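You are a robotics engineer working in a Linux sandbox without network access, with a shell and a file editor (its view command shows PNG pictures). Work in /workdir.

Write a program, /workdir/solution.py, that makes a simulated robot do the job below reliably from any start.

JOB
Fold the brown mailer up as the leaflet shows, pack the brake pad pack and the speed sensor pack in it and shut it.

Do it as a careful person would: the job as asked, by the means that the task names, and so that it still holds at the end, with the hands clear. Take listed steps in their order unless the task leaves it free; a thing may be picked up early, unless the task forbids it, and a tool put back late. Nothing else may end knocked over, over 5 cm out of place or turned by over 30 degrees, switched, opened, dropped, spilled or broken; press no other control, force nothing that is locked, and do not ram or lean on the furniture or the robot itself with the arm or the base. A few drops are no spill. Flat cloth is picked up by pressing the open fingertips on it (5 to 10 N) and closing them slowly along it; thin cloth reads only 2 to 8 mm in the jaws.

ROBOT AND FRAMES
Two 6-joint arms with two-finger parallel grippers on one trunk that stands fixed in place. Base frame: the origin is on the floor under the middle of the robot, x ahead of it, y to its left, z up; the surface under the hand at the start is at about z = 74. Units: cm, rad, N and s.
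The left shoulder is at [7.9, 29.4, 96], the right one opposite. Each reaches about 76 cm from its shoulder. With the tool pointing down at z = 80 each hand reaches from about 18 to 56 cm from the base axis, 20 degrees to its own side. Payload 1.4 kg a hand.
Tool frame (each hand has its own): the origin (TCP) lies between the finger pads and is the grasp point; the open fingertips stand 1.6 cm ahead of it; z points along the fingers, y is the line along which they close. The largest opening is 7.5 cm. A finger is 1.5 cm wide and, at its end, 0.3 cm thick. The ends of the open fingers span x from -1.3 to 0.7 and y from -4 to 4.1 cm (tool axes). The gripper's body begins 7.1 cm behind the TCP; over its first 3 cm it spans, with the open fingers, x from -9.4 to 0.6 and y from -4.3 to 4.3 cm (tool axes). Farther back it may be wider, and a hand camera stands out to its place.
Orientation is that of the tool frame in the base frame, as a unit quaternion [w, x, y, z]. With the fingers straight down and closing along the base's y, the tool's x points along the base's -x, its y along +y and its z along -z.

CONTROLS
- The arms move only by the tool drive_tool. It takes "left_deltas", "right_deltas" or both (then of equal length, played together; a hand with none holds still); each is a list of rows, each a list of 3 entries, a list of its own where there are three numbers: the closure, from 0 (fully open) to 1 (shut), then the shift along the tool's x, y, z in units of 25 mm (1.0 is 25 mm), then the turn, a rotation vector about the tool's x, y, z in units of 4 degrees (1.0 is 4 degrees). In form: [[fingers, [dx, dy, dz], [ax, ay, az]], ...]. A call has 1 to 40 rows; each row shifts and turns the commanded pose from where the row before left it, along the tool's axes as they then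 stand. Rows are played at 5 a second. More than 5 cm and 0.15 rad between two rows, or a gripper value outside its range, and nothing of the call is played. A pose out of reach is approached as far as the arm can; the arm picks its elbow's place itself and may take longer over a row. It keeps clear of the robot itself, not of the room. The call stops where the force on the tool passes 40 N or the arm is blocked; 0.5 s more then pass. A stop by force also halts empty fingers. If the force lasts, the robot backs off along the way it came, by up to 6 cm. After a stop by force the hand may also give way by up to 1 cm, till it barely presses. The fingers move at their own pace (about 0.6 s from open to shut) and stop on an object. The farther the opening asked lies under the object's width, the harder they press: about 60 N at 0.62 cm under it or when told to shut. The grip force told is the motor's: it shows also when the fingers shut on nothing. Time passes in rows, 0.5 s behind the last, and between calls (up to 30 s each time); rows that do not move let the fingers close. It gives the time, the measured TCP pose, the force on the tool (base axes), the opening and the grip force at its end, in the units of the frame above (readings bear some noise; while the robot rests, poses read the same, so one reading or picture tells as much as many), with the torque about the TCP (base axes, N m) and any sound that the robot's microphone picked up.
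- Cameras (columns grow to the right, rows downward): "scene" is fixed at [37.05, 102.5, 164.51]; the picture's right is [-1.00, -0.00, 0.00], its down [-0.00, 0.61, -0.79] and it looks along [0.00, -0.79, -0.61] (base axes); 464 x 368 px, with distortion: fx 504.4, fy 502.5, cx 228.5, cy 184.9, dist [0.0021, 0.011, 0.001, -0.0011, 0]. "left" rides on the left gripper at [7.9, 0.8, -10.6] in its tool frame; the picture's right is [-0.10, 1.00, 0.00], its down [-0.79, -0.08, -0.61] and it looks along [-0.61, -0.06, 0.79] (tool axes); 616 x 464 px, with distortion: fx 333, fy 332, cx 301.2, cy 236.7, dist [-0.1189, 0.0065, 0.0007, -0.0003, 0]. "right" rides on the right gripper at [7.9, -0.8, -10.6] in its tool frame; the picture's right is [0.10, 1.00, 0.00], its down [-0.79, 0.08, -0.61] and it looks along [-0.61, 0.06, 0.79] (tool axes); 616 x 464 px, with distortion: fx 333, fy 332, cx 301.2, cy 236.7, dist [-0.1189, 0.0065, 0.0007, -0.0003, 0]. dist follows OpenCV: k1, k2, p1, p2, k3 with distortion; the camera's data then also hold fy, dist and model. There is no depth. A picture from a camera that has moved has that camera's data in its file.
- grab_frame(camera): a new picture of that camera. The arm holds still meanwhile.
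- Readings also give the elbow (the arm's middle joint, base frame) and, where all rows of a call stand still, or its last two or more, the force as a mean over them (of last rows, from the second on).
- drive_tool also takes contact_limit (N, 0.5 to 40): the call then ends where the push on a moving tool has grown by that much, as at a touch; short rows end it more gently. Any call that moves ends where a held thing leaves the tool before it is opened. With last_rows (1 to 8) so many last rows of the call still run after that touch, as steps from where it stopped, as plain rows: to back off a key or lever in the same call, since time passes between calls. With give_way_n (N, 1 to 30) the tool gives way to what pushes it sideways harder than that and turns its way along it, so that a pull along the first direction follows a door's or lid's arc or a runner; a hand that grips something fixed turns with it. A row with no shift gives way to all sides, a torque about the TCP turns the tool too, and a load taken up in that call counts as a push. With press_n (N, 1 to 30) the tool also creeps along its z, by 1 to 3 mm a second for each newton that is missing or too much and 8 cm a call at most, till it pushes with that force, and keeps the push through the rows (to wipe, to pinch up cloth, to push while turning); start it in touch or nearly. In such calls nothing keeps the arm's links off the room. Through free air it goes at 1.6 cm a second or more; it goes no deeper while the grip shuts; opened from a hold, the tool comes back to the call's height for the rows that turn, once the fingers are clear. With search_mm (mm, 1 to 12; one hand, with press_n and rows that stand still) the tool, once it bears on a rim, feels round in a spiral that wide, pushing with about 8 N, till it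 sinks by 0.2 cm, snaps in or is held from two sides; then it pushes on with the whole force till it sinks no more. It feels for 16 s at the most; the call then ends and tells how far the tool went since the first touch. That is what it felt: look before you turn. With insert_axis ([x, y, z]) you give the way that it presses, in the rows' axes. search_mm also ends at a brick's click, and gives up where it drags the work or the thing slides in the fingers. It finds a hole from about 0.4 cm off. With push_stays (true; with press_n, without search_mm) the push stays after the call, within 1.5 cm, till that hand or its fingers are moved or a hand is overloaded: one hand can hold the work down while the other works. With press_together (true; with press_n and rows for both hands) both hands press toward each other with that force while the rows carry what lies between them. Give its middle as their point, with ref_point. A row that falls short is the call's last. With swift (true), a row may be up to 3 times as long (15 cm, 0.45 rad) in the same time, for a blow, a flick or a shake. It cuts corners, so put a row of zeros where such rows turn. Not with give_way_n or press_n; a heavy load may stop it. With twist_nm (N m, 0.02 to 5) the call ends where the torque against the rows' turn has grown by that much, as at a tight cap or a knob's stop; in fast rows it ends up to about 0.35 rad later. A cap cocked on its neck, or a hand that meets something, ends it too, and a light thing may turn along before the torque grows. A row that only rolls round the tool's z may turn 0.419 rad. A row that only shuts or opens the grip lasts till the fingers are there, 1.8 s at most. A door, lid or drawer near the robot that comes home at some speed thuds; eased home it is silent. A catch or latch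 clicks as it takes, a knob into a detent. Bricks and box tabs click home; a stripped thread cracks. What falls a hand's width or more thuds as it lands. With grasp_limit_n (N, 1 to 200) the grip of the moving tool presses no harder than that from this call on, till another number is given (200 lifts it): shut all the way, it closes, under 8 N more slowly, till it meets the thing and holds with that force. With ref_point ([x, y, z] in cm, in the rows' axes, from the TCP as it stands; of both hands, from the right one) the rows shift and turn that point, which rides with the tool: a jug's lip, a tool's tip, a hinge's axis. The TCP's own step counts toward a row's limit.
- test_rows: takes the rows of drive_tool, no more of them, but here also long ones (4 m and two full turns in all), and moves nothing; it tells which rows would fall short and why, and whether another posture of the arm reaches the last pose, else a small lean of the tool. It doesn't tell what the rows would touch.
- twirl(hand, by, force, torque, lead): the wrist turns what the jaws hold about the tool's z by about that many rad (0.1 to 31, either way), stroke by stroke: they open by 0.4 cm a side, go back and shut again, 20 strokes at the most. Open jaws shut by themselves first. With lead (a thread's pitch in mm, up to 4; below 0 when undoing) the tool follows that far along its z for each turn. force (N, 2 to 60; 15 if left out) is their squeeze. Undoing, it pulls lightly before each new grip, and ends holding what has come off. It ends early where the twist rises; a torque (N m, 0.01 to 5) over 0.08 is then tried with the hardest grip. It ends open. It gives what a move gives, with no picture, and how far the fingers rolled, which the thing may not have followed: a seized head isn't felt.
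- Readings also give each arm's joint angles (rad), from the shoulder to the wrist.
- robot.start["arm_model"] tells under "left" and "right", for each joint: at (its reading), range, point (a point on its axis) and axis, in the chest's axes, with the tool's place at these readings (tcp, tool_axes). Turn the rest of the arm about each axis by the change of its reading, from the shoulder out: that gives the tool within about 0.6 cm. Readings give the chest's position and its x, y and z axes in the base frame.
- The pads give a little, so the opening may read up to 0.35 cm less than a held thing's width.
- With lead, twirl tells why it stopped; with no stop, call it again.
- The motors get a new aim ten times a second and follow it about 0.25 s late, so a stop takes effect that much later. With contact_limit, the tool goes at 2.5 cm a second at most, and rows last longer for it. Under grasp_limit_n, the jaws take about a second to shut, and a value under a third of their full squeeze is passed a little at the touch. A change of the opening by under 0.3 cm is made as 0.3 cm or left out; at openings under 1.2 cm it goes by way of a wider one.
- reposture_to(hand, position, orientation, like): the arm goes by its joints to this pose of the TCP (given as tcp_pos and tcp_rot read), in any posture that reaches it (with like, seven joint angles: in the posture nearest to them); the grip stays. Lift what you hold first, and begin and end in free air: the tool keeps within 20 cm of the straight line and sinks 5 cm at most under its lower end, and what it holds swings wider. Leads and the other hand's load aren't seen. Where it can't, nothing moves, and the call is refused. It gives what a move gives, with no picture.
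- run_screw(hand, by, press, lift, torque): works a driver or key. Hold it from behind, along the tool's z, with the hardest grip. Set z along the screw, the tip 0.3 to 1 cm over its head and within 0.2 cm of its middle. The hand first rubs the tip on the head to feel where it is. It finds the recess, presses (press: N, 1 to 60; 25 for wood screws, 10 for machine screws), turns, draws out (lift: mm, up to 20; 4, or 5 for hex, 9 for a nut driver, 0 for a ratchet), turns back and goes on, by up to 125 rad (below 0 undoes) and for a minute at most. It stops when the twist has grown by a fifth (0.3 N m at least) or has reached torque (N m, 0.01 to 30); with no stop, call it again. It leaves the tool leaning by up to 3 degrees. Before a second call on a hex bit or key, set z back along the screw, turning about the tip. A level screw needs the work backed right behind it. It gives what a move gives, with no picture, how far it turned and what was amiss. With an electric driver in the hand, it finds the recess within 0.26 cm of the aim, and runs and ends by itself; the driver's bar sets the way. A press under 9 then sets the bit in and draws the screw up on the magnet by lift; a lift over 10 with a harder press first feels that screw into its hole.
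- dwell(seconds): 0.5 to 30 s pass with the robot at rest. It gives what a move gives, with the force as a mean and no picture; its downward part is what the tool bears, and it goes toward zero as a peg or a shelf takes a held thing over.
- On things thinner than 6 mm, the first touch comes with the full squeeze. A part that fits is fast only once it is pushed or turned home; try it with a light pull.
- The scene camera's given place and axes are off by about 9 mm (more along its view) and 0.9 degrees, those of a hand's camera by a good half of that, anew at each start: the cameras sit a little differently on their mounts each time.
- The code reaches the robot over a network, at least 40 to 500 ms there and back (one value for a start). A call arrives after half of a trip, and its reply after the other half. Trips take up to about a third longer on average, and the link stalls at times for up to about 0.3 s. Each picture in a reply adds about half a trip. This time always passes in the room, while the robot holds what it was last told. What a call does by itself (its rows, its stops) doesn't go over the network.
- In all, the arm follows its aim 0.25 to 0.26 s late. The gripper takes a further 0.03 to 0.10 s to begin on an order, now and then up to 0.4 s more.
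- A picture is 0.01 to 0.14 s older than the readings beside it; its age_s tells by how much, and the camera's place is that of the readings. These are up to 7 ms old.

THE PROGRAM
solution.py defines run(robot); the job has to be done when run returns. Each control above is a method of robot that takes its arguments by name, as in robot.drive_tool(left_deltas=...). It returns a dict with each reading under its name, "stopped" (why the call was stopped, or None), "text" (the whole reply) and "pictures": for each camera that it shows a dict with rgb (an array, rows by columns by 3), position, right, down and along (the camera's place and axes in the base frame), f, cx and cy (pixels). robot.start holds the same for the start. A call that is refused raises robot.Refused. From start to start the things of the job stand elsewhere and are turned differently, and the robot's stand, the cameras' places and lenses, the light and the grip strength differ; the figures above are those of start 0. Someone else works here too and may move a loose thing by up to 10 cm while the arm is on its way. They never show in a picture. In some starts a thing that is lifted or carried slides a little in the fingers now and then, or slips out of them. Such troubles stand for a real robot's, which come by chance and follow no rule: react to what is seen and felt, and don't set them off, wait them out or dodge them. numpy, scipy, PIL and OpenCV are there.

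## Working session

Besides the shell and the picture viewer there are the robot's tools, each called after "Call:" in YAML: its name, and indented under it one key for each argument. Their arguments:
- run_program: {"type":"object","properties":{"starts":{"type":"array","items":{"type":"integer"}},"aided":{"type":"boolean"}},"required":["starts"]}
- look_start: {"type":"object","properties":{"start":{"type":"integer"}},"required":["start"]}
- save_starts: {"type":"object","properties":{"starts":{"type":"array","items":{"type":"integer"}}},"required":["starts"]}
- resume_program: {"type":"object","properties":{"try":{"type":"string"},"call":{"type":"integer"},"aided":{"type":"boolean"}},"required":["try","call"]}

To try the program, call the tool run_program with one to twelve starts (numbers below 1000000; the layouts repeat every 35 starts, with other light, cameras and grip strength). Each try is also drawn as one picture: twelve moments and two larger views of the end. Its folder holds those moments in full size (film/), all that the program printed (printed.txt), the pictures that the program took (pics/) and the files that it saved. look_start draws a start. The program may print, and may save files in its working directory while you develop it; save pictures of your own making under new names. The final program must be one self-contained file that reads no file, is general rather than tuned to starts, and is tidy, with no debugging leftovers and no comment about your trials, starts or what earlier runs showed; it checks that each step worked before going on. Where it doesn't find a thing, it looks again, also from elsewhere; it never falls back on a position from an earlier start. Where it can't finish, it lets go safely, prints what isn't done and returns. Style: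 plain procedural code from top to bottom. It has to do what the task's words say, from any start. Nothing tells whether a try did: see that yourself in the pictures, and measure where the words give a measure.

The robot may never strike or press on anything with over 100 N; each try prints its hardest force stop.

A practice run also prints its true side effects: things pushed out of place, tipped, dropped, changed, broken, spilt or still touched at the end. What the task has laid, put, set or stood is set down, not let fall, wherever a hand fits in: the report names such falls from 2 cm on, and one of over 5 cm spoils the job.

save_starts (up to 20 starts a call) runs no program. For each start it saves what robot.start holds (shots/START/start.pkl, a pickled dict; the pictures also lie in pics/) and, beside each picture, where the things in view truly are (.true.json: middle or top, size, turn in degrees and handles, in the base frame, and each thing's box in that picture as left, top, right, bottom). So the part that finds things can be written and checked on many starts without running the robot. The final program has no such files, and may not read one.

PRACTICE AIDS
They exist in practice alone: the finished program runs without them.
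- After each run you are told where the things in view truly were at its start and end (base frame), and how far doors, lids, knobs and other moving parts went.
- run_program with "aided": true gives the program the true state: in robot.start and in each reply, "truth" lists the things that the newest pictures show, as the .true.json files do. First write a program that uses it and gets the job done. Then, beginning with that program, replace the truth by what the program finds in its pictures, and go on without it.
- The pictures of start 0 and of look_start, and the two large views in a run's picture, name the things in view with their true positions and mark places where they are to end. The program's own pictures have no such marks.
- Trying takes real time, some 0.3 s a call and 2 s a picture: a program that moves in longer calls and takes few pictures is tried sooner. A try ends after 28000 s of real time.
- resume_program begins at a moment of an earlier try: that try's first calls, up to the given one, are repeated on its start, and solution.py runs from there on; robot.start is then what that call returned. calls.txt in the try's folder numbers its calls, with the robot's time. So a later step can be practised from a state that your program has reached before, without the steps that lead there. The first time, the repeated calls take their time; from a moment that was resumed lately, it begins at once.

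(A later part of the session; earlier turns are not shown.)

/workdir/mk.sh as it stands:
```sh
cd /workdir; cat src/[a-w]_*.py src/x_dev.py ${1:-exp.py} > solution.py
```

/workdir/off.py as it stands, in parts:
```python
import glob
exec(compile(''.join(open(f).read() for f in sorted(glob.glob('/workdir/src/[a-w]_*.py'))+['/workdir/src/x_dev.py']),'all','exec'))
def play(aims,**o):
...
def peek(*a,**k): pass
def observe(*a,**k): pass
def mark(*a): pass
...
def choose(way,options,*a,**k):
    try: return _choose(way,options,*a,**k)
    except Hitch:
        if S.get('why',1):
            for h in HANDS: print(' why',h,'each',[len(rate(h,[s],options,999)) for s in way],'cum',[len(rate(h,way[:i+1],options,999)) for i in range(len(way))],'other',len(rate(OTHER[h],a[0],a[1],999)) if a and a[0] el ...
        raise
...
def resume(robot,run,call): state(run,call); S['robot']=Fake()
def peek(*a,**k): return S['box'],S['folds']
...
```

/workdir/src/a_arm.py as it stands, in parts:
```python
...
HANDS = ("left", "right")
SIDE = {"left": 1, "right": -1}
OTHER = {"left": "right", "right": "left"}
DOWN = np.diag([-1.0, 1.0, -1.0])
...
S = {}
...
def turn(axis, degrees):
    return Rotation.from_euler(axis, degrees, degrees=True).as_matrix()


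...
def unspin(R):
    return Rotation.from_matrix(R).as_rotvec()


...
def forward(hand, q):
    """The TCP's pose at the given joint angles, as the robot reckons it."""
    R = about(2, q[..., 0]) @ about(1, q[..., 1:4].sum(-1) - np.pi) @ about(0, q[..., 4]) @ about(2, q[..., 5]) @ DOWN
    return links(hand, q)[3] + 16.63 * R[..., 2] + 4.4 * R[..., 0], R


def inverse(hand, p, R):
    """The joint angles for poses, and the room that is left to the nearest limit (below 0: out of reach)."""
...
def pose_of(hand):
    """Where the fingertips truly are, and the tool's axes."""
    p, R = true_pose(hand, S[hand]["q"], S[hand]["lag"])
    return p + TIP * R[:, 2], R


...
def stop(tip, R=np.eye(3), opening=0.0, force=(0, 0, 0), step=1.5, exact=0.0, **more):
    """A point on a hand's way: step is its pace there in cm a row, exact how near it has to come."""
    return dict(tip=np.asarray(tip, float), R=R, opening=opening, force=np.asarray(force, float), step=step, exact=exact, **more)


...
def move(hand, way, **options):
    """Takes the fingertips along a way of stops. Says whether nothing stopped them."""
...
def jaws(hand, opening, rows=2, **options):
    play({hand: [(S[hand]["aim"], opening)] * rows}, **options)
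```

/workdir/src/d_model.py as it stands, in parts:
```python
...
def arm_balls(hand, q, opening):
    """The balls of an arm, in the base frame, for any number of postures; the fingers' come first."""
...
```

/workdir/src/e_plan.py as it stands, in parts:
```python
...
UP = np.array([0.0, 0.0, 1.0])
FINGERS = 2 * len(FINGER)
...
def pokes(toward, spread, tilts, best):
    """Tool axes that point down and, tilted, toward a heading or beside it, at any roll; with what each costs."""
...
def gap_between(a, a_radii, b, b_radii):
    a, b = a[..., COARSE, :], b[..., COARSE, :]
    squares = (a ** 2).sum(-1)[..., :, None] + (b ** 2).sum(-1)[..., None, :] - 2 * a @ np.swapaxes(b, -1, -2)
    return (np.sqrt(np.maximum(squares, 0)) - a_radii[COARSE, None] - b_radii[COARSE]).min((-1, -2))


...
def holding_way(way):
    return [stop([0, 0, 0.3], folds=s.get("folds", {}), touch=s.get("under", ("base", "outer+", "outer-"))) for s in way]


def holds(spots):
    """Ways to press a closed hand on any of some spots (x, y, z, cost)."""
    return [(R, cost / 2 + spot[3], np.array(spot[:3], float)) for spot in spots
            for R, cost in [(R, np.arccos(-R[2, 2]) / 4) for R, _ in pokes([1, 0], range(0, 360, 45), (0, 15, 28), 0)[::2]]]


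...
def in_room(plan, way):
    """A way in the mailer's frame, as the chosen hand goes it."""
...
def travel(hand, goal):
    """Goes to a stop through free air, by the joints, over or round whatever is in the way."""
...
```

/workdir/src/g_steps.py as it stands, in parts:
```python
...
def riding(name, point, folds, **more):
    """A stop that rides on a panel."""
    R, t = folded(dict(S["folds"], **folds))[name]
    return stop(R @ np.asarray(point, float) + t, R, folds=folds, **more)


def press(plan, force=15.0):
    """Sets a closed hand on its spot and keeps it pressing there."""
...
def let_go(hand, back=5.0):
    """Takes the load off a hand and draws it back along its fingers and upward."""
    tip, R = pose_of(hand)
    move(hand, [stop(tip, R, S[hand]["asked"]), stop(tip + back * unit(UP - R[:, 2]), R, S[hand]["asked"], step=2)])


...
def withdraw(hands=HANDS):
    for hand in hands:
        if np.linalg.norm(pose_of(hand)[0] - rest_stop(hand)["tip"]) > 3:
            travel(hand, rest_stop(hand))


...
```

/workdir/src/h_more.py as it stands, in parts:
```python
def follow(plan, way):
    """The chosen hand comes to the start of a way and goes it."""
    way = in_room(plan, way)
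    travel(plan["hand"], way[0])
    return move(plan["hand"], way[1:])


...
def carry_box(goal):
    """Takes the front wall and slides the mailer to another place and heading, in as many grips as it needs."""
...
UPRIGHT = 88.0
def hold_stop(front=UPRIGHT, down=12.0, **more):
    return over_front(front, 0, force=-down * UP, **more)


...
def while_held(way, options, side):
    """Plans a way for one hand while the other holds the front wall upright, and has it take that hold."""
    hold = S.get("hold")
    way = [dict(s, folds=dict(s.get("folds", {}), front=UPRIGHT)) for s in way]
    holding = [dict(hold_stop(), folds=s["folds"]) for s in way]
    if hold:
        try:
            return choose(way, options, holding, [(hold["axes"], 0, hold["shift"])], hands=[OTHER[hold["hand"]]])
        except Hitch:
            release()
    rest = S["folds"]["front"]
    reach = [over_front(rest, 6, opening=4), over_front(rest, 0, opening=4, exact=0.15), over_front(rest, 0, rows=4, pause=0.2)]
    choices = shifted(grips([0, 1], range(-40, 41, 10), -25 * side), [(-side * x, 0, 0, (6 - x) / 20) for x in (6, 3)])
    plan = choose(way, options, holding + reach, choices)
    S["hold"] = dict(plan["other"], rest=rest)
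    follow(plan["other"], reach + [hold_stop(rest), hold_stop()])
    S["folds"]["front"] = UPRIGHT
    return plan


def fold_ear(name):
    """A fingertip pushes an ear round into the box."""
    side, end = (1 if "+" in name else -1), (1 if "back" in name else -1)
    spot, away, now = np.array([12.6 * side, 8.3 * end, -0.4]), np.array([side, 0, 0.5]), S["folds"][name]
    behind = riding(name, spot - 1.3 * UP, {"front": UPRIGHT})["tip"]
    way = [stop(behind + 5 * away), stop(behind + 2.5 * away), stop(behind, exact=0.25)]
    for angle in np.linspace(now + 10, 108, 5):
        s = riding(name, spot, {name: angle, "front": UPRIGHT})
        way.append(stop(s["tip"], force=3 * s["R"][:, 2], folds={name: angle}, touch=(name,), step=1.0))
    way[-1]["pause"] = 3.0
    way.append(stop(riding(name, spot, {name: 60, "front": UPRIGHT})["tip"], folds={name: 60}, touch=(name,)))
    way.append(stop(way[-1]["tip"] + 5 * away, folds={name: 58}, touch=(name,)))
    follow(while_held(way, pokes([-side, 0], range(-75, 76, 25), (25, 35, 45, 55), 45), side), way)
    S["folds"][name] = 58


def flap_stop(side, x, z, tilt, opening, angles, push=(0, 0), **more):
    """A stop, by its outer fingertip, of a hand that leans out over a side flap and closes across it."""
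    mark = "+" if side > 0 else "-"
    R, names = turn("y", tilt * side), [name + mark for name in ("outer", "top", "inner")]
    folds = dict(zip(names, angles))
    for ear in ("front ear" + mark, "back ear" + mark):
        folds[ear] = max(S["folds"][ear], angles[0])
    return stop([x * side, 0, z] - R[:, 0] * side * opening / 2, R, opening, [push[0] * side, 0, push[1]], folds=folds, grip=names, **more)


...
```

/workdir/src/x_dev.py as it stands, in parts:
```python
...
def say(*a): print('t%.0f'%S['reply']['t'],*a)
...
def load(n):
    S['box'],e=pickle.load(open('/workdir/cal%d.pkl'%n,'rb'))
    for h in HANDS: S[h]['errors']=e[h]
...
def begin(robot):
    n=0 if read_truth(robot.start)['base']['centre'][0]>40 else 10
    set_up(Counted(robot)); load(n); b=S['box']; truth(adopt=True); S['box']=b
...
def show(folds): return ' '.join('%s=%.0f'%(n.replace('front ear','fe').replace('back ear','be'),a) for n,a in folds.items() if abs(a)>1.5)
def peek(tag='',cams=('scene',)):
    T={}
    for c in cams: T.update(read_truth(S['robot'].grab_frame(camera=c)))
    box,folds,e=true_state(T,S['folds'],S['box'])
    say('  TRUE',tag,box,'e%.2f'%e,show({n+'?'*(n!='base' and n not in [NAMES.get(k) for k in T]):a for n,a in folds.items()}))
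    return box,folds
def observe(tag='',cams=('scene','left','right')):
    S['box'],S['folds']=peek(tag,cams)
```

Call:
resume_program:
  try: "030_start0"
  call: 43
  aided: true

```text
start 0: the program ran to its end; ended at 256 s after 60 calls; force stops 0; side effects: mailer right side is still touched; picture: runs/039_start0/film.png
truly, at the start (base frame, cm): brown mailer middle [40.3, 8.5, 74.1], turned 168.0 degrees; brake pad pack middle [36.1, 30.3, 74.8], turned 172.0 degrees; brown mailer inside top [40.3, 8.1, 74.3], turned 168.0 degrees; speed sensor pack middle [41.0, -34.0, 74.8], turned -33.0 degrees; brown mailer lid middle [36.9, -8.1, 74.1], turned to -0.0 degrees (shut 90.0, open 0.0); brown mailer right lid wing middle [26.8, -6.1, 74.1], turned to 0.0 degrees (shut 90.0, open 0.0); brown mailer tuck flap middle [35.3, -16.0, 74.1], turned to -0.0 degrees (shut 90.0, open 0.0); brown mailer back wall middle [38.6, 0.1, 74.1], turned to -0.0 degrees (shut 90.0, open 0.0); brown mailer right front ear middle [30.8, 19.0, 74.1], turned to -0.0 degrees (shut 90.0, open 0.0); brown mailer right back ear middle [27.4, 2.5, 74.1], turned to 0.0 degrees (shut 90.0, open 0.0); brown mailer front wall middle [42.1, 16.8, 74.1], turned to 0.0 degrees (shut 90.0, open 0.0); brown mailer left lid wing middle [47.0, -10.3, 74.1], turned to 0.0 degrees (shut 90.0, open 0.0); brown mailer right outer wall middle [28.3, 10.9, 74.1], turned to -0.0 degrees (shut 90.0, open 0.0); brown mailer right wall top middle [25.2, 11.6, 74.1], turned to -0.0 degrees (shut 90.0, open 0.0); brown mailer right inner wall middle [22.1, 12.2, 74.1], turned to 0.0 degrees (shut 90.0, open 0.0); brown mailer left back ear middle [49.9, -2.1, 74.1], turned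 to 0.0 degrees (shut 90.0, open 0.0)
truly, at the end (base frame, cm): brown mailer middle [40.8, 7.5, 74.2], turned 164.0 degrees; brake pad pack middle [36.1, 30.3, 74.8], turned 172.0 degrees; brown mailer inside top [40.7, 7.1, 74.3], turned 164.0 degrees; brown mailer right outer wall middle [29.0, 10.8, 74.1], turned to -0.1 degrees (shut 90.0, open 0.0); brown mailer front wall middle [42.4, 13.0, 77.0], turned to 87.7 degrees (shut 90.0, open 0.0); brown mailer right back ear middle [27.8, 3.9, 76.6], turned to 0.7 degrees (shut 90.0, open 0.0); brown mailer right wall top middle [25.9, 11.7, 74.1], turned to 1.0 degrees (shut 90.0, open 0.0); brown mailer right inner wall middle [22.8, 12.6, 74.2], turned to 0.7 degrees (shut 90.0, open 0.0); brown mailer right front ear middle [31.5, 16.6, 76.9], turned to -11.1 degrees (shut 90.0, open 0.0); brown mailer right lid wing middle [27.8, -0.5, 84.1], turned to 0.4 degrees (shut 90.0, open 0.0); brown mailer left front ear middle [53.5, 10.3, 76.9], turned to -11.1 degrees (shut 90.0, open 0.0); brown mailer back wall middle [38.9, 0.6, 76.7], turned to 60.5 degrees (shut 90.0, open 0.0); brown mailer left outer wall middle [52.6, 4.1, 74.2], turned to 0.1 degrees (shut 90.0, open 0.0); brown mailer lid middle [37.7, -3.3, 84.0], turned to 0.1 degrees (shut 90.0, open 0.0); brown mailer left wall top middle [55.7, 3.2, 74.2], turned to -0.0 degrees (shut 90.0, open 0.0); brown mailer left back ear middle [49.9, -2.4, 76.6], turned to 1.0 degrees (shut 90.0, open 0.0)
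truly, parts that move: brown mailer lid turns from 90 (shut) to 0 (open) degrees: -0 at the start, -0 to 0.1 on the way, 0.1 at the end; brown mailer right lid wing turns from 90 (shut) to 0 (open) degrees: 0 at the start, 0 to 0.4 on the way, 0.4 at the end; brown mailer tuck flap turns from 90 (shut) to 0 (open) degrees: -0 at the start, -0 to -0 on the way, -0 at the end; brown mailer back wall turns from 90 (shut) to 0 (open) degrees: -0 at the start, -0 to 60.5 on the way, 60.5 at the end; brown mailer right front ear turns from 90 (shut) to 0 (open) degrees: -0 at the start, -25 to -0 on the way, -11.1 at the end; brown mailer right back ear turns from 90 (shut) to 0 (open) degrees: 0 at the start, 0 to 0.8 on the way, 0.7 at the end; brown mailer front wall turns from 90 (shut) to 0 (open) degrees: 0 at the start, 0 to 147 on the way, 87.7 at the end; brown mailer left lid wing turns from 90 (shut) to 0 (open) degrees: 0 at the start, 0 to 0.8 on the way, 0.8 at the end
t106   TRUE start [ 40.72   8.22 167.38] e0.10 front=66 back=60
t109 plan left 1.00 tilt35 az90 x[0.  0.8 0.6] | other [12.  3.  0.] tilt15 az135 x[-0.7  0.7  0.3]
t109 travel right 79 -0.35
t138  l tip [ 0.03 -3.47  4.39] pull [-16 -14   8  -9 -17  13] F [-5.46 -4.91 -1.5 ] op 0.0
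t146 one 120 120.9 -> 68.7 67.8
t152  l tip [-0.06 -2.45  3.69] pull [-12  29  19 -19  -9  13] F [-0.08 -4.22  6.9 ] op 0.0
t160 one 135 134.6 -> 72.6 72.6
t166  l tip [ 0.01 -2.22  3.36] pull [-25  44  16 -36  13  18] F [-0.27 -6.11  8.5 ] op 0.0
t174 one 150 140.2 -> 81.3 81.3
t180  l tip [ 0.15 -1.75  3.1 ] pull [-30  59  18 -67  39  22] F [ 1.93 -7.25 12.2 ] op 0.0
t189 one 165 145.4 -> 85.5 85.5
t205  l tip [ 0.14 -1.85  3.27] pull [-31  66  18 -72  34  29] F [ 2.95 -7.23 13.7 ] op 0.0
t214 cycles 142.6 -> 85.0 85.0
t247  l tip [ 0.1  -1.52  2.69] pull [-23  49  18 -51  37  19] F [ 1.34 -5.54 11.  ] op 0.0
t255 long 147.0 -> 87.7 87.7
t255   TRUE  [ 40.79   7.46 164.07] e0.13 front=88 back=60 fe+=-11 fe-=-11
```

```bash
cd /workdir; python3 - <<'E'
s=open('src/h_more.py').read()
s=s.replace('''    way = in_room(plan, way)
    travel(plan["hand"], way[0])
    return move(plan["hand"], way[1:])
''','''    travel(plan["hand"], in_room(plan, way)[0])
    observe(cams=(plan["hand"],), quiet=True)
    return move(plan["hand"], in_room(plan, way)[1:])


def pushing(name, spot, angle, force=0.0, down=0.0, **more):
    """The stop of a closed fingertip on a panel's outer face."""
    s = riding(name, np.r_[spot, -0.35], {name: angle})
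    return stop(s["tip"], force=force * s["R"][:, 2] - down * UP, folds={name: angle}, touch=(name,), **dict(dict(step=1.2), **more))


def overbend(name, side):
    """A fingertip presses the front or the back wall far over, so that it springs back upright."""
    end, now = (1 if name == "back" else -1), S["folds"][name]
    spot = [5.0 * side, 10.2 * end]
    first, out = pushing(name, spot, now)["tip"], np.array([0, end, 0.0])
    lead = {name: max(now, 70)}
    way = [stop(first + 12 * out + 6 * UP, folds=lead), stop(first + 5 * out + UP, folds=lead), stop(first + 1.2 * out, folds=lead, touch=(name,))]
    way += [pushing(name, spot, a, 3, 3) for a in (78, 95, 112, 130, 145)] + [dict(pushing(name, spot, 152, 12), pause=12, folds={name: 148})]
    way += [pushing(name, spot, a) for a in (135, 115, 98, 84)]
    way.append(stop(way[-1]["tip"] + 5 * out + 2 * UP, folds={name: 85}))
    spots = [(side * x, -end * y, 0, (x - 12) / 30) for x in (12, 14, 17, 19.5) for y in (0, 3.5)]
    under = [dict(s, under=[panel + mark for panel in ("outer", "top", "inner") for mark in "+-"]) for s in way]
    plan = choose(way, pokes(-out, range(-60, 61, 20), (25, 35, 45, 55), 40), holding_way(under), holds(spots))
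    press(plan["other"], 22)
    follow(plan, way)
    S["folds"][name] = 87
    let_go(plan["other"]["hand"])
    withdraw()
''')
a=s.index('def fold_ear'); b=s.index('def flap_stop')
s=s[:a]+'''def fold_ear(name):
    """A fingertip pushes an ear round into the box, so far that it springs back square."""
    side, end = (1 if "+" in name else -1), (1 if "back" in name else -1)
    spot, now = [12.6 * side, 8.6 * end], S["folds"][name]
    behind, away = pushing(name, spot, now - 22)["tip"], np.array([side, 0.3 * end, 0.7])
    way = [stop(behind + 6 * away), stop(behind + 3 * away), stop(behind)]
    way += [pushing(name, spot, a, 2.5) for a in np.linspace(now + 10, 152, 7)]
    way[-1]["pause"] = 3.0
    way += [pushing(name, spot, a) for a in (125, 100)] + [dict(pushing(name, spot, 78), folds={name: 90})]
    way.append(stop(way[-1]["tip"] + [5 * side, 0, 4], folds={name: 90}))
    follow(while_held(way, pokes([-side, 0], range(-75, 76, 25), (15, 25, 35, 45, 55), 40), side), way)
    S["folds"][name] = 90


'''+s[b:]
s=s.replace('''    way = [dict(s, folds=dict(s.get("folds", {}), front=UPRIGHT)) for s in way]
''','').replace('[dict(hold_stop(), folds=s["folds"]) for s in way]','[dict(hold_stop(), folds=s.get("folds", {})) for s in way]')
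open('src/h_more.py','w').write(s)
s=open('src/x_dev.py').read()
s=s.replace("def peek(tag='',cams=('scene',)):","def peek(tag='',cams=('scene',),quiet=False):").replace("    say('  TRUE',tag,box,","    if not quiet: say('  TRUE',tag,box,").replace("""def observe(tag='',cams=('scene','left','right')):
    S['box'],S['folds']=peek(tag,cams)""","""def observe(tag='',cams=('scene','left','right'),quiet=False):
    S['box'],S['folds']=peek(tag,cams,quiet)""")
open('src/x_dev.py','w').write(s)
E
cat > exp.py <<'E'
def run(robot):
    resume(robot,30,43)
    h=[h for h in HANDS if S[h]['asked']<1][0]
    tip,R=pose_of(h); jaws(h,4); 
    move(h,[stop(tip-6*R[:,2],R,4)]); observe('start',('scene',h)); withdraw()
    for n in ('front','back'):
        overbend(n,1); observe(n); mark(n)
    carry_box(np.array([36,0,-90.])); observe(); mark('carried')
    for n in ('back ear+','front ear+','back ear-','front ear-'):
        fold_ear(n); observe(n); mark(n)
E
python3 off.py; sh mk.sh
```

```text
t6 plan left 1.00 tilt35 az90 x[ 0.9 -0.4 -0.3] | other [12.   3.5  0. ] tilt15 az-135 x[-1.   0.3  0.1]
t48 plan right 1.00 tilt55 az-90 x[ 1.  0. -0.] | other [19.5 -3.5  0. ] tilt15 az90 x[0.  1.  0.3]
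t93 plan right 0.72 tilt90 az130 x[0.8 0.6 0. ] 
t93 travel right 79 -0.08
 why left each [0, 1, 0, 8, 13, 18, 24, 23, 17, 17, 18, 25, 22, 10] cum [0, 0, 0, 0, 0, 0, 0, 0, 0, 0, 0, 0, 0, 0] other 8
 why right each [202, 152, 65, 115, 107, 104, 95, 81, 61, 43, 61, 86, 99, 208] cum [202, 138, 52, 41, 31, 24, 18, 10, 4, 0, 0, 0, 0, 0] other 13Traceback (most recent call last):
  File "/workdir/off.py", line 32, in <module>
    exec(open('exp.py').read()); t0=time.time(); run(Fake()); print('dry ok %.1fs cpu'%(time.time()-t0))
                                                 ~~~^^^^^^^^
  File "<string>", line 10, in run
  File "all", line 939, in fold_ear
  File "all", line 922, in while_held
  File "/workdir/off.py", line 20, in choose
    try: return _choose(way,options,*a,**k)
                ~~~~~~~^^^^^^^^^^^^^^^^^^^^
  File "all", line 652, in choose
Hitch: the hands find no room for this
```

```bash
cd /workdir; python3 - <<'E'
s=open('src/h_more.py').read()
a=s.index('def fold_ear'); b=s.index('def flap_stop')
s=s[:a]+'''def fold_ear(name):
    """A fingertip pushes an ear round into the box, so far that it springs back square."""
    side, end = (1 if "+" in name else -1), (1 if "back" in name else -1)
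    now = S["folds"][name]

    def at(angle, force=0.0, **more):
        s = pushing(name, [12.6 * side, 8.6 * end], angle, force)
        return dict(s, R=turn("z", -side * end * KK * (angle - 90)), **more)

    behind, away = at(now - 22, folds={}, touch=()), np.array([side, 0.4 * end, 0.7])
    way = [dict(behind, tip=behind["tip"] + d * away) for d in (6, 3, 0)] + [at(a, 2.5) for a in np.linspace(now + 10, 150, 7)]
    way[-1]["pause"] = 3.0
    way += [at(125), at(100), at(78, folds={name: 90})]
    way.append(dict(way[-1], tip=way[-1]["tip"] + [5 * side, 0, 4]))
    follow(while_held(way, pokes([-side, 0], range(-60, 61, 20), (15, 25, 35, 45, 55), 40), side), way)
    S["folds"][name] = 90


KK=0.4
'''+s[b:]
open('src/h_more.py','w').write(s)
E
for k in 0.25 0.4 0.55; do sed -i "s/^KK=.*/KK=$k/" src/h_more.py; echo K $k; python3 off.py 2>&1 | tail -n +5 | grep -v '^  ' | cut -c1-220; done
```

```text
K 0.25
t113 plan right 0.78 tilt45 az160 x[-0.6 -0.7  0.4] | other [-6.  0.  0.] tilt90 az70 x[-0.9  0.3  0. ]
t135 plan right 0.60 tilt45 az180 x[ 0.7 -0.  -0.7] | other [-6.  0.  0.] tilt90 az70 x[-0.9  0.3  0. ]
 why left each [170, 148, 86, 107, 99, 105, 96, 84, 75, 59, 76, 84, 94, 226] cum [170, 132, 66, 49, 38, 32, 23, 20, 16, 11, 11, 11, 11, 11] other 0
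 why right each [0, 0, 0, 0, 0, 2, 4, 17, 19, 18, 19, 12, 2, 0] cum [0, 0, 0, 0, 0, 0, 0, 0, 0, 0, 0, 0, 0, 0] other 1
t160 plan left 0.77 tilt45 az20 x[ 0.6 -0.7  0.4] | other [6. 0. 0.] tilt90 az110 x[0.9 0.3 0. ]
t182 plan left 0.60 tilt45 az0 x[-0.7  0.  -0.7] | other [6. 0. 0.] tilt90 az110 x[0.9 0.3 0. ]
dry ok 10.4s cpu
K 0.4
t113 plan right 0.37 tilt55 az140 x[-0.3 -0.8 -0.4] | other [-6.  0.  0.] tilt90 az70 x[-0.9  0.3  0. ]
t135 plan right 0.38 tilt35 az180 x[ 0.7  0.5 -0.5] | other [-6.  0.  0.] tilt90 az70 x[-0.9  0.3  0. ]
 why left each [140, 128, 86, 98, 93, 97, 91, 87, 74, 61, 76, 84, 92, 219] cum [140, 109, 64, 48, 37, 32, 25, 19, 12, 8, 8, 8, 8, 8] other 0
 why right each [0, 0, 0, 0, 0, 1, 4, 21, 22, 29, 21, 17, 3, 0] cum [0, 0, 0, 0, 0, 0, 0, 0, 0, 0, 0, 0, 0, 0] other 1
t159 plan left 0.26 tilt35 az20 x[ 0.7 -0.7  0.3] | other [6. 0. 0.] tilt90 az120 x[0.9 0.5 0. ]
t181 plan left 0.30 tilt35 az0 x[-0.7  0.5 -0.5] | other [6. 0. 0.] tilt90 az120 x[0.9 0.5 0. ]
dry ok 9.6s cpu
K 0.55
t113 plan right 0.12 tilt45 az140 x[-0.3 -0.9 -0.4] | other [-6.  0.  0.] tilt90 az60 x[-0.9  0.5  0. ]
t135 plan right 0.20 tilt25 az140 x[-0.2 -1.  -0.2] | other [-6.  0.  0.] tilt90 az60 x[-0.9  0.5  0. ]
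 why left each [111, 107, 75, 86, 81, 84, 90, 91, 75, 74, 77, 92, 94, 215] cum [111, 88, 52, 37, 27, 18, 16, 9, 5, 3, 3, 3, 3, 3] other 0
 why right each [0, 0, 0, 0, 0, 0, 4, 23, 30, 30, 28, 21, 3, 0] cum [0, 0, 0, 0, 0, 0, 0, 0, 0, 0, 0, 0, 0, 0] other 1
t160 plan left 0.09 tilt45 az40 x[ 0.3 -0.9 -0.4] | other [6. 0. 0.] tilt90 az110 x[0.9 0.3 0. ]
t182 plan left 0.19 tilt25 az40 x[ 0.2 -1.  -0.2] | other [6. 0. 0.] tilt90 az110 x[0.9 0.3 0. ]
dry ok 7.6s cpu
```

```bash
cd /workdir; sed -i '/^KK=/d; s/KK \*/0.25 */' src/h_more.py; sh mk.sh
```

```text
(no output)
```

Call:
resume_program:
  try: "030_start0"
  call: 43
  aided: true

```text
start 0: the program crashed; ended at 118 s after 6 calls; force stops 0; side effects: none; picture: runs/040_start0/film.png
truly, at the start (base frame, cm): brown mailer middle [40.3, 8.5, 74.1], turned 168.0 degrees; brake pad pack middle [36.1, 30.3, 74.8], turned 172.0 degrees; brown mailer inside top [40.3, 8.1, 74.3], turned 168.0 degrees; speed sensor pack middle [41.0, -34.0, 74.8], turned -33.0 degrees; brown mailer lid middle [36.9, -8.1, 74.1], turned to -0.0 degrees (shut 90.0, open 0.0); brown mailer right lid wing middle [26.8, -6.1, 74.1], turned to 0.0 degrees (shut 90.0, open 0.0); brown mailer tuck flap middle [35.3, -16.0, 74.1], turned to -0.0 degrees (shut 90.0, open 0.0); brown mailer back wall middle [38.6, 0.1, 74.1], turned to -0.0 degrees (shut 90.0, open 0.0); brown mailer right front ear middle [30.8, 19.0, 74.1], turned to -0.0 degrees (shut 90.0, open 0.0); brown mailer right back ear middle [27.4, 2.5, 74.1], turned to 0.0 degrees (shut 90.0, open 0.0); brown mailer front wall middle [42.1, 16.8, 74.1], turned to 0.0 degrees (shut 90.0, open 0.0); brown mailer left lid wing middle [47.0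, -10.3, 74.1], turned to 0.0 degrees (shut 90.0, open 0.0); brown mailer right outer wall middle [28.3, 10.9, 74.1], turned to -0.0 degrees (shut 90.0, open 0.0); brown mailer right wall top middle [25.2, 11.6, 74.1], turned to -0.0 degrees (shut 90.0, open 0.0); brown mailer right inner wall middle [22.1, 12.2, 74.1], turned to 0.0 degrees (shut 90.0, open 0.0); brown mailer left back ear middle [49.9, -2.1, 74.1], turned to 0.0 degrees (shut 90.0, open 0.0)
truly, at the end (base frame, cm): brown mailer middle [40.7, 8.2, 74.1], turned 167.0 degrees; brake pad pack middle [36.1, 30.3, 74.8], turned 172.0 degrees; brown mailer inside top [40.6, 7.8, 74.3], turned 167.0 degrees; brown mailer right back ear middle [28.0, 3.9, 76.6], turned to 0.8 degrees (shut 90.0, open 0.0); brown mailer right lid wing middle [28.2, -0.5, 84.1], turned to 0.4 degrees (shut 90.0, open 0.0); brown mailer right outer wall middle [28.8, 10.9, 74.2], turned to 0.0 degrees (shut 90.0, open 0.0); brown mailer right wall top middle [25.6, 11.6, 74.2], turned to 1.1 degrees (shut 90.0, open 0.0); brown mailer right inner wall middle [22.5, 12.3, 74.3], turned to 0.8 degrees (shut 90.0, open 0.0); brown mailer right front ear middle [31.0, 17.3, 76.7], turned to -0.0 degrees (shut 90.0, open 0.0); brown mailer back wall middle [39.2, 1.3, 76.7], turned to 60.5 degrees (shut 90.0, open 0.0); brown mailer lid middle [38.3, -2.7, 84.0], turned to 0.1 degrees (shut 90.0, open 0.0); brown mailer front wall middle [42.2, 14.9, 76.8], turned to 66.1 degrees (shut 90.0, open 0.0); brown mailer tuck flap middle [37.4, -6.5, 91.0], turned to -0.0 degrees (shut 90.0, open 0.0); brown mailer left lid wing middle [48.3, -5.0, 84.1], turned to 0.8 degrees (shut 90.0, open 0.0); brown mailer left back ear middle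 [50.4, -1.1, 76.6], turned to 1.2 degrees (shut 90.0, open 0.0); brown mailer left outer wall middle [52.7, 5.5, 74.2], turned to 0.8 degrees (shut 90.0, open 0.0)
truly, parts that move: brown mailer lid turns from 90 (shut) to 0 (open) degrees: -0 at the start, -0 to 0.1 on the way, 0.1 at the end; brown mailer right lid wing turns from 90 (shut) to 0 (open) degrees: 0 at the start, 0 to 0.4 on the way, 0.4 at the end; brown mailer tuck flap turns from 90 (shut) to 0 (open) degrees: -0 at the start, -0 to -0 on the way, -0 at the end; brown mailer back wall turns from 90 (shut) to 0 (open) degrees: -0 at the start, -0 to 60.5 on the way, 60.5 at the end; brown mailer right front ear turns from 90 (shut) to 0 (open) degrees: -0 at the start, -0 to -0 on the way, -0 at the end; brown mailer right back ear turns from 90 (shut) to 0 (open) degrees: 0 at the start, 0 to 0.8 on the way, 0.8 at the end; brown mailer front wall turns from 90 (shut) to 0 (open) degrees: 0 at the start, 0 to 66.1 on the way, 66.1 at the end; brown mailer left lid wing turns from 90 (shut) to 0 (open) degrees: 0 at the start, 0 to 0.8 on the way, 0.8 at the end
t106   TRUE start [ 40.72   8.22 167.38] e0.10 front=66 back=60
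t109 plan left 1.00 tilt35 az90 x[ 0.9 -0.4 -0.3] | other [12.   3.5  0. ] tilt15 az-135 x[-1.   0.3  0.1]
t118 STOP  ["ched as far as the arm can: row 32 (row 32: the arm would meet the robot's body; short by 3.3 cm and 0.07 rad)"]
Traceback (most recent call last):
  File "solution.py", line 1078, in run
    overbend(n,1); observe(n); mark(n)
    ~~~~~~~~^^^^^
  File "solution.py", line 856, in overbend
    press(plan["other"], 22)
    ~~~~~^^^^^^^^^^^^^^^^^^^
  File "solution.py", line 728, in press
    travel(plan["hand"], way[0])
    ~~~~~~^^^^^^^^^^^^^^^^^^^^^^
  File "solution.py", line 696, in travel
    raise Hitch("the %s arm was stopped on its way" % hand)
<run_path>.Hitch: the right arm was stopped on its way
```

```bash
cd /workdir; cp exp.py exp_a.py; cat > exp.py <<'E'
def run(robot):
    begin(robot); withdraw()
    rng=np.random.default_rng(1); out=[]
    while len(out)<400:
        h=HANDS[len(out)%2]
        p=rng.uniform([14,-25,76],[36,45,100])*[1,SIDE[h],1]
        R=turn('z',rng.uniform(0,360))@turn('y',rng.uniform(0,58))@turn('z',rng.uniform(0,360))@DOWN
        q,room=inverse(h,p,R)
        if room<.08: continue
        c,r=arm_balls(h,q,0.)
        g=(np.linalg.norm(np.maximum(np.abs(c-[0,0,86.5])-[13.5,40,3],0),axis=-1)-r).min()
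        if not -1<g<9: continue
        if gap_between(c,r,*arm_balls(OTHER[h],S[OTHER[h]]['q'],7.5))<10: continue
        rows=[]; qs=np.linspace(S[h]['aim'],q,9)
        for a,b in zip(qs[:-1],qs[1:]):
            (p0,R0),(p1,R1)=forward(h,a),forward(h,b)
            rows.append([1.,(R0.T@(p1-p0)/2.5).tolist(),(np.degrees(unspin(R0.T@R1))/4).tolist()])
        try: t=robot.test_rows(**{h+'_deltas':rows})['text']
        except robot.Refused as e: continue
        out.append((h,qs,g,t))
    pickle.dump(out,open('probe.pkl','wb'))
    for o in out[:5]: print(o[2],o[3][:400])
E
sh mk.sh
```

```text
(no output)
```

Call:
run_program:
  starts: [0]
  aided: true

```text
start 0: the program ran to its end; ended at 57 s after 403 calls; force stops 0; side effects: none; picture: runs/041_start0/film.png
truly, at the start (base frame, cm): brown mailer middle [40.3, 8.5, 74.1], turned 168.0 degrees; brake pad pack middle [36.1, 30.3, 74.8], turned 172.0 degrees; brown mailer inside top [40.3, 8.1, 74.3], turned 168.0 degrees; speed sensor pack middle [41.0, -34.0, 74.8], turned -33.0 degrees; brown mailer lid middle [36.9, -8.1, 74.1], turned to -0.0 degrees (shut 90.0, open 0.0); brown mailer right lid wing middle [26.8, -6.1, 74.1], turned to 0.0 degrees (shut 90.0, open 0.0); brown mailer tuck flap middle [35.3, -16.0, 74.1], turned to -0.0 degrees (shut 90.0, open 0.0); brown mailer back wall middle [38.6, 0.1, 74.1], turned to -0.0 degrees (shut 90.0, open 0.0); brown mailer right front ear middle [30.8, 19.0, 74.1], turned to -0.0 degrees (shut 90.0, open 0.0); brown mailer right back ear middle [27.4, 2.5, 74.1], turned to 0.0 degrees (shut 90.0, open 0.0); brown mailer front wall middle [42.1, 16.8, 74.1], turned to 0.0 degrees (shut 90.0, open 0.0); brown mailer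 left lid wing middle [47.0, -10.3, 74.1], turned to 0.0 degrees (shut 90.0, open 0.0); brown mailer right outer wall middle [28.3, 10.9, 74.1], turned to -0.0 degrees (shut 90.0, open 0.0); brown mailer right wall top middle [25.2, 11.6, 74.1], turned to -0.0 degrees (shut 90.0, open 0.0); brown mailer right inner wall middle [22.1, 12.2, 74.1], turned to 0.0 degrees (shut 90.0, open 0.0); brown mailer left back ear middle [49.9, -2.1, 74.1], turned to 0.0 degrees (shut 90.0, open 0.0)
truly, at the end (base frame, cm): brown mailer middle [40.3, 8.5, 74.1], turned 168.0 degrees; brake pad pack middle [36.1, 30.3, 74.8], turned 172.0 degrees; brown mailer inside top [40.3, 8.1, 74.3], turned 168.0 degrees; speed sensor pack middle [41.0, -34.0, 74.8], turned -33.0 degrees; brown mailer right front ear middle [30.8, 19.0, 74.1], turned to -0.0 degrees (shut 90.0, open 0.0); brown mailer tuck flap middle [35.3, -16.0, 74.1], turned to -0.0 degrees (shut 90.0, open 0.0); brown mailer right inner wall middle [22.1, 12.2, 74.1], turned to 0.0 degrees (shut 90.0, open 0.0); brown mailer right wall top middle [25.2, 11.6, 74.1], turned to -0.0 degrees (shut 90.0, open 0.0); brown mailer right outer wall middle [28.3, 10.9, 74.1], turned to -0.0 degrees (shut 90.0, open 0.0); brown mailer front wall middle [42.1, 16.8, 74.1], turned to 0.0 degrees (shut 90.0, open 0.0); brown mailer right lid wing middle [26.8, -6.1, 74.1], turned to 0.0 degrees (shut 90.0, open 0.0); brown mailer lid middle [36.9, -8.1, 74.1], turned to -0.0 degrees (shut 90.0, open 0.0); brown mailer right back ear middle [27.4, 2.5, 74.1], turned to 0.0 degrees (shut 90.0, open 0.0); brown mailer left lid wing middle [47.0, -10.3, 74.1], turned to 0.0 degrees (shut 90.0, open 0.0); brown mailer left front ear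 middle [53.3, 14.4, 74.1], turned to -0.0 degrees (shut 90.0, open 0.0); brown mailer back wall middle [38.6, 0.1, 74.1], turned to -0.0 degrees (shut 90.0, open 0.0)
truly, parts that move: brown mailer lid turns from 90 (shut) to 0 (open) degrees: -0 at the start, -0 to -0 on the way, -0 at the end; brown mailer right lid wing turns from 90 (shut) to 0 (open) degrees: 0 at the start, 0 to 0 on the way, 0 at the end; brown mailer tuck flap turns from 90 (shut) to 0 (open) degrees: -0 at the start, -0 to -0 on the way, -0 at the end; brown mailer back wall turns from 90 (shut) to 0 (open) degrees: -0 at the start, -0 to -0 on the way, -0 at the end; brown mailer right front ear turns from 90 (shut) to 0 (open) degrees: -0 at the start, -0 to -0 on the way, -0 at the end; brown mailer right back ear turns from 90 (shut) to 0 (open) degrees: 0 at the start, 0 to 0 on the way, 0 at the end; brown mailer front wall turns from 90 (shut) to 0 (open) degrees: 0 at the start, 0 to 0 on the way, 0 at the end; brown mailer left lid wing turns from 90 (shut) to 0 (open) degrees: 0 at the start, 0 to 0 on the way, 0 at the end
t0   TRUTH  ([40.3, 8.5, 74.1], 168.0, 0) 
6.178963092333218 every row is in reach
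2.266863168219384 every row is in reach
-0.004159751084945984 left hand would fall short: row 8 (row 8: the arm would meet the robot's body; short by 1.8 cm and 0.052 rad; no clear posture reaches the last pose from here)
3.1592889218299525 right hand would fall short: row 7, 8 (row 7: the arm would meet the robot's body; short by 0.7 cm and 0.175 rad; no clear posture reaches the last pose from here)
4.423921004312482 every row is in reach
```

```bash
cd /workdir; cat > t.py <<'E'
from off import *
import re
D=pickle.load(open('runs/041_start0/probe.pkl','rb'))
X=[];Y=[]
for h,qs,g,t in D:
    m=re.search(r'row (\d+): the arm would meet the robot',t)
    k=int(m.group(1)) if m else None
    if k is None and 'every' not in t: print(t[:150]); continue
    for i in range(1,9 if k is None else k+1): X.append((h,qs[i])); Y.append(i==k)
Y=np.array(Y); print(len(Y),Y.sum())
C=np.array([arm_balls(h,q,0.)[0] for h,q in X]); r=arm_balls('left',X[0][1],0.)[1]
def score(g):
    o=np.argsort(g); y=Y[o]; err=np.cumsum(~y)+(y.sum()-np.cumsum(y)); k=err.argmin(); return err[k],g[o][k],g[Y].max(),g[~Y].min()
G=np.linalg.norm(np.maximum(np.abs(C-[0,0,86.5])-[13.5,40,3],0),axis=-1)-r
print(score(G.min(1)))
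for i in np.argsort(-G.min(1)*Y)[:14]:
    k=G[i].argmin(); p,R=forward(*X[i]); print(X[i][0][0],'%.1f'%G[i].min(),'ball',k-FINGERS,C[i,k],'tcp',p,'z',R[:,2],'x',R[:,0])
E
python3 t.py
```

```text
3143 91
(np.int64(89), np.float64(-0.6701290487804676), np.float64(7.956213606980377), np.float64(-1.0357151056794338))
l 8.0 ball -27 [20.37 26.56 93.99] tcp [20.46 26.6  94.82] z [ 0.47 -0.   -0.88] x [-0.79  0.45 -0.42]
l 7.6 ball 14 [11.06 26.39 99.43] tcp [23.34 28.55 91.62] z [ 0.34  0.24 -0.91] x [-0.94  0.08 -0.33]
r 6.1 ball -50 [ 19.07 -31.    92.75] tcp [ 19.72 -32.79  92.71] z [ 0.16  0.03 -0.99] x [ 0.17 -0.99  0.  ]
r 5.6 ball -58 [ 19.24 -29.88  83.06] tcp [ 20.09 -29.82  84.28] z [-0.38  0.23 -0.89] x [-0.35 -0.93 -0.09]
r 5.3 ball -28 [ 18.5  -41.57  81.95] tcp [ 19.79 -41.22  82.66] z [-0.74  0.07 -0.67] x [ 0.26  0.95 -0.19]
r 5.3 ball 14 [ 11.51 -24.2   97.07] tcp [ 20.14 -21.34  85.49] z [ 0.01  0.06 -1.  ] x [-0.97 -0.25 -0.02]
l 5.2 ball -53 [16.5  26.35 78.85] tcp [16.65 26.14 78.45] z [-0.84 -0.03 -0.55] x [-0.52 -0.31  0.8 ]
l 5.1 ball -29 [18.08 42.51 82.62] tcp [19.27 41.91 83.28] z [-0.56  0.45 -0.7 ] x [-0.66  0.26  0.7 ]
l 4.8 ball -49 [17.33 36.59 93.04] tcp [18.12 37.15 92.5 ] z [ 0.39  0.45 -0.8 ] x [ 0.05 -0.88 -0.47]
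r 4.6 ball -28 [ 17.4  -31.72  92.21] tcp [ 17.93 -31.65  93.61] z [-0.06  0.17 -0.98] x [0.61 0.79 0.1 ]
r 4.5 ball 14 [ 14.39 -28.19  96.26] tcp [ 23.47 -35.27  87.08] z [ 0.35 -0.   -0.94] x [-0.56  0.8  -0.21]
r 4.4 ball -33 [18.6  -2.48 92.46] tcp [20.   -3.57 86.89] z [ 0.03  0.01 -1.  ] x [-0.24 -0.97 -0.01]
r 4.4 ball -29 [ 18.   -26.97  82.72] tcp [ 19.22 -27.51  83.39] z [-0.6   0.35 -0.72] x [-0.58  0.42  0.69]
l 4.4 ball -58 [15.42 24.45 93.62] tcp [15.98 25.34 94.67] z [-0.06 -0.54 -0.84] x [-0.76 -0.52  0.39]
```

```bash
cd /workdir; cat >> t.py <<'E'
print('----')
from scipy.optimize import minimize
def gaps(x,C=C):
    ax,zc,hz,sr,sx,sz,fi,cam,wr=x
    rr=r.copy(); rr[:FINGERS]+=fi; rr[FINGERS+14:FINGERS+17]+=cam; rr[FINGERS+17:]+=wr
    a=np.linalg.norm(np.maximum(np.abs(C-[0,0,zc])-[ax,40,hz],0),axis=-1)-rr
    d=np.abs(C)-[sx,30,0]; b=np.sqrt(d[...,0]**2+d[...,1]**2+np.maximum(C[...,2]-sz,0)**2+np.minimum(C[...,2]-88,0)**2)-sr-rr
    b[:,FINGERS+19:]=99
    return np.minimum(a,b)
near=G.min(1)<12; Cn=C[near]; Yn=Y[near]
def loss(x):
    g=gaps(x,Cn).min(1)-2; return np.logaddexp(0,np.where(Yn,g,-g)/.5).sum()+.3*np.abs(np.array(x)-x0).sum()
x0=np.array([13.5,86.5,3,5,6,97,0,0,0.])
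res=minimize(loss,x0,method='Powell',options=dict(maxfev=1500)); print(res.x,res.fun)
GG=gaps(res.x); g=GG.min(1); print(score(g))
for i in np.argsort(-g*Y)[:10]:
    k=GG[i].argmin(); p,R=forward(*X[i]); print(X[i][0][0],'%.1f'%g[i],'ball',k-FINGERS,C[i,k],'tcp',p,'z',R[:,2],'x',R[:,0],'cam',C[i,FINGERS+14])
for t in (0,1,2,3,4,5): print(t,(g[Y]>t).sum(),(g[~Y]<t).sum())
E
python3 t.py | sed -n '/----/,$p'
```

```text
----
[15.96 82.73  0.47  5.25  6.4  95.71  0.92 -2.05  0.  ] 112.09090927436355
(np.int64(44), np.float64(2.40437476090299), np.float64(5.360726955469312), np.float64(0.4579082848729845))
r 5.4 ball -33 [ 17.47 -36.8   94.76] tcp [ 14.08 -41.2   92.97] z [-0.55 -0.62 -0.56] x [-0.81  0.22  0.54] cam [ 13.4  -31.88 104.35]
r 4.3 ball -54 [ 18.97 -16.    87.76] tcp [ 18.82 -16.96  88.72] z [ 0.52 -0.19 -0.83] x [-0.01 -0.98  0.22] cam [ 12.62 -23.33 100.45]
l 3.9 ball -37 [20.65 41.12 86.8 ] tcp [22.48 40.26 82.7 ] z [ 0.18 -0.04 -0.98] x [-0.15 -0.99  0.02] cam [19.02 32.08 94.43]
r 3.3 ball -58 [19.76 -3.98 85.48] tcp [20.   -3.57 86.89] z [ 0.03  0.01 -1.  ] x [-0.24 -0.97 -0.01] cam [ 17.5  -12.18  98.56]
l 2.8 ball -12 [20.37 13.78 84.46] tcp [21.01 14.27 81.25] z [-0.04  0.02 -1.  ] x [-0.27  0.96  0.03] cam [19.11 22.48 93.32]
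l 2.8 ball -4 [20.57 33.77 85.42] tcp [22.35 34.08 79.87] z [ 0.07 -0.1  -0.99] x [-0.05  0.99 -0.1 ] cam [21.14 44.01 90.67]
r 2.7 ball -29 [19.76 -4.39 83.75] tcp [20.19 -4.73 85.14] z [-0.02  0.01 -1.  ] x [-0.5   0.86  0.02] cam [16.04  2.76 97.11]
l 2.7 ball 11 [13.55 36.22 97.74] tcp [17.02 36.96 89.75] z [ 0.03 -0.01 -1.  ] x [ 0.47 -0.88  0.02] cam [ 20.79  29.33 101.76]
r 2.7 ball 14 [ 14.98 -10.9   86.17] tcp [ 27.62 -18.43  86.45] z [ 0.82 -0.22 -0.54] x [-0.34  0.56 -0.75] cam [ 14.98 -10.9   86.17]
l 2.7 ball -58 [18.1  12.53 86.35] tcp [18.01 12.55 87.84] z [ 0.4   0.05 -0.92] x [-0.78 -0.51 -0.36] cam [ 6.48  7.45 95.45]
0 82 0
1 60 4
2 30 18
3 4 65
4 2 164
5 1 278
```

```bash
cd /workdir; python3 - <<'E'
exec(open('t.py').read().split("for i in np.argsort(-G.min")[0])
from scipy.optimize import least_squares
near=G.min(1)<12; Yn=Y[near]; PR=[forward(*X[i]) for i in np.nonzero(near)[0]]
P=np.array([a for a,b in PR]); RR=np.array([b for a,b in PR])
def gaps(x):
    ax,zc,hz,sr,sx,sz=x[:6]; B=x[6:].reshape(-1,4); B=np.r_[B,B*[1,-1,1,1]]
    c=P[:,None]+B[:,:3]@RR.transpose(0,2,1)
    a=np.linalg.norm(np.maximum(np.abs(c-[0,0,zc])-[ax,40,hz],0),axis=-1)-B[:,3]
    d=np.abs(c)-[sx,30,0]; b=np.sqrt(d[...,0]**2+d[...,1]**2+np.maximum(c[...,2]-sz,0)**2+np.minimum(c[...,2]-88,0)**2)-sr-B[:,3]
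    return np.minimum(a,b)
x0=np.r_[13.5,86.5,3,6,6,97, 0,1,0,2.5, -2,2,-5,4, -4.4,1,-9,6, 8.8,0.1,-11.8,3]
def res(x):
    g=gaps(x).min(1); return np.r_[np.sqrt(np.logaddexp(0,np.where(Yn,g,-g)/.4)+1e-9),.3*(x-x0)]
f=least_squares(res,x0,max_nfev=100); print(f.x[:6],f.x[6:].reshape(-1,4))
g=gaps(f.x).min(1)
for t in (-1,0,.5,1,2,3): print(t,(g[Yn]>t).sum(),(g[~Yn]<t).sum())
for i in np.argsort(-g*Yn)[:6]: print('%.1f'%g[i],P[i],RR[i][:,2],RR[i][:,0])
E
```

```text
3143 91
(np.int64(89), np.float64(-0.6701290487804676), np.float64(7.956213606980377), np.float64(-1.0357151056794338))
[14.63 82.95  1.18  3.63  6.81 97.05] [[ -0.01   0.8   -0.02   2.49]
 [ -0.09   3.34  -0.39   3.51]
 [ -4.33   0.64  -7.34   8.27]
 [  8.74  -0.57 -12.1    3.1 ]]
-1 57 0
0 17 12
0.5 7 33
1 2 74
2 1 179
3 1 312
3.1 [ 14.08 -41.2   92.97] [-0.55 -0.62 -0.56] [-0.81  0.22  0.54]
1.1 [22.48 40.26 82.7 ] [ 0.18 -0.04 -0.98] [-0.15 -0.99  0.02]
1.0 [17.02 36.96 89.75] [ 0.03 -0.01 -1.  ] [ 0.47 -0.88  0.02]
0.7 [ 21.28 -22.48  83.33] [ 0.2  -0.26 -0.95] [-0.64 -0.76  0.08]
0.6 [17.78 42.81 76.74] [-0.19 -0.01 -0.98] [-0.3  -0.95  0.07]
0.6 [27.72 39.12 81.43] [ 0.15 -0.44 -0.88] [ 0.9  -0.31  0.31]
```

```bash
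cd /workdir; cat > exp.py <<'E'
def run(robot):
    begin(robot); withdraw()
    rng=np.random.default_rng(1); out=[]
    while len(out)<500:
        Q={}
        for h in HANDS:
            while 1:
                p=rng.uniform([32,-10,76],[48,16,86])*[1,SIDE[h],1]
                R=turn('z',rng.uniform(0,360))@turn('y',rng.uniform(0,50))@turn('z',rng.uniform(0,360))@DOWN
                Q[h],room=inverse(h,p,R)
                if room>.08: break
        g=gap_between(*arm_balls('left',Q['left'],0.),*arm_balls('right',Q['right'],0.))
        if not 0<g<7: continue
        rows={h:[] for h in HANDS}; qs={h:np.linspace(S[h]['aim'],Q[h],13) for h in HANDS}
        for h in HANDS:
          for a,b in zip(qs[h][:-1],qs[h][1:]):
            (p0,R0),(p1,R1)=forward(h,a),forward(h,b)
            rows[h].append([1.,(R0.T@(p1-p0)/2.5).tolist(),(np.degrees(unspin(R0.T@R1))/4).tolist()])
        try: t=robot.test_rows(**{h+'_deltas':rows[h] for h in HANDS})['text']
        except robot.Refused as e: continue
        out.append((qs,g,t))
    pickle.dump(out,open('probe.pkl','wb'))
    print(sum('every' not in o[2] for o in out),[o[2][:200] for o in out if 'every' not in o[2]][:2])
E
sh mk.sh
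```

```text
(no output)
```

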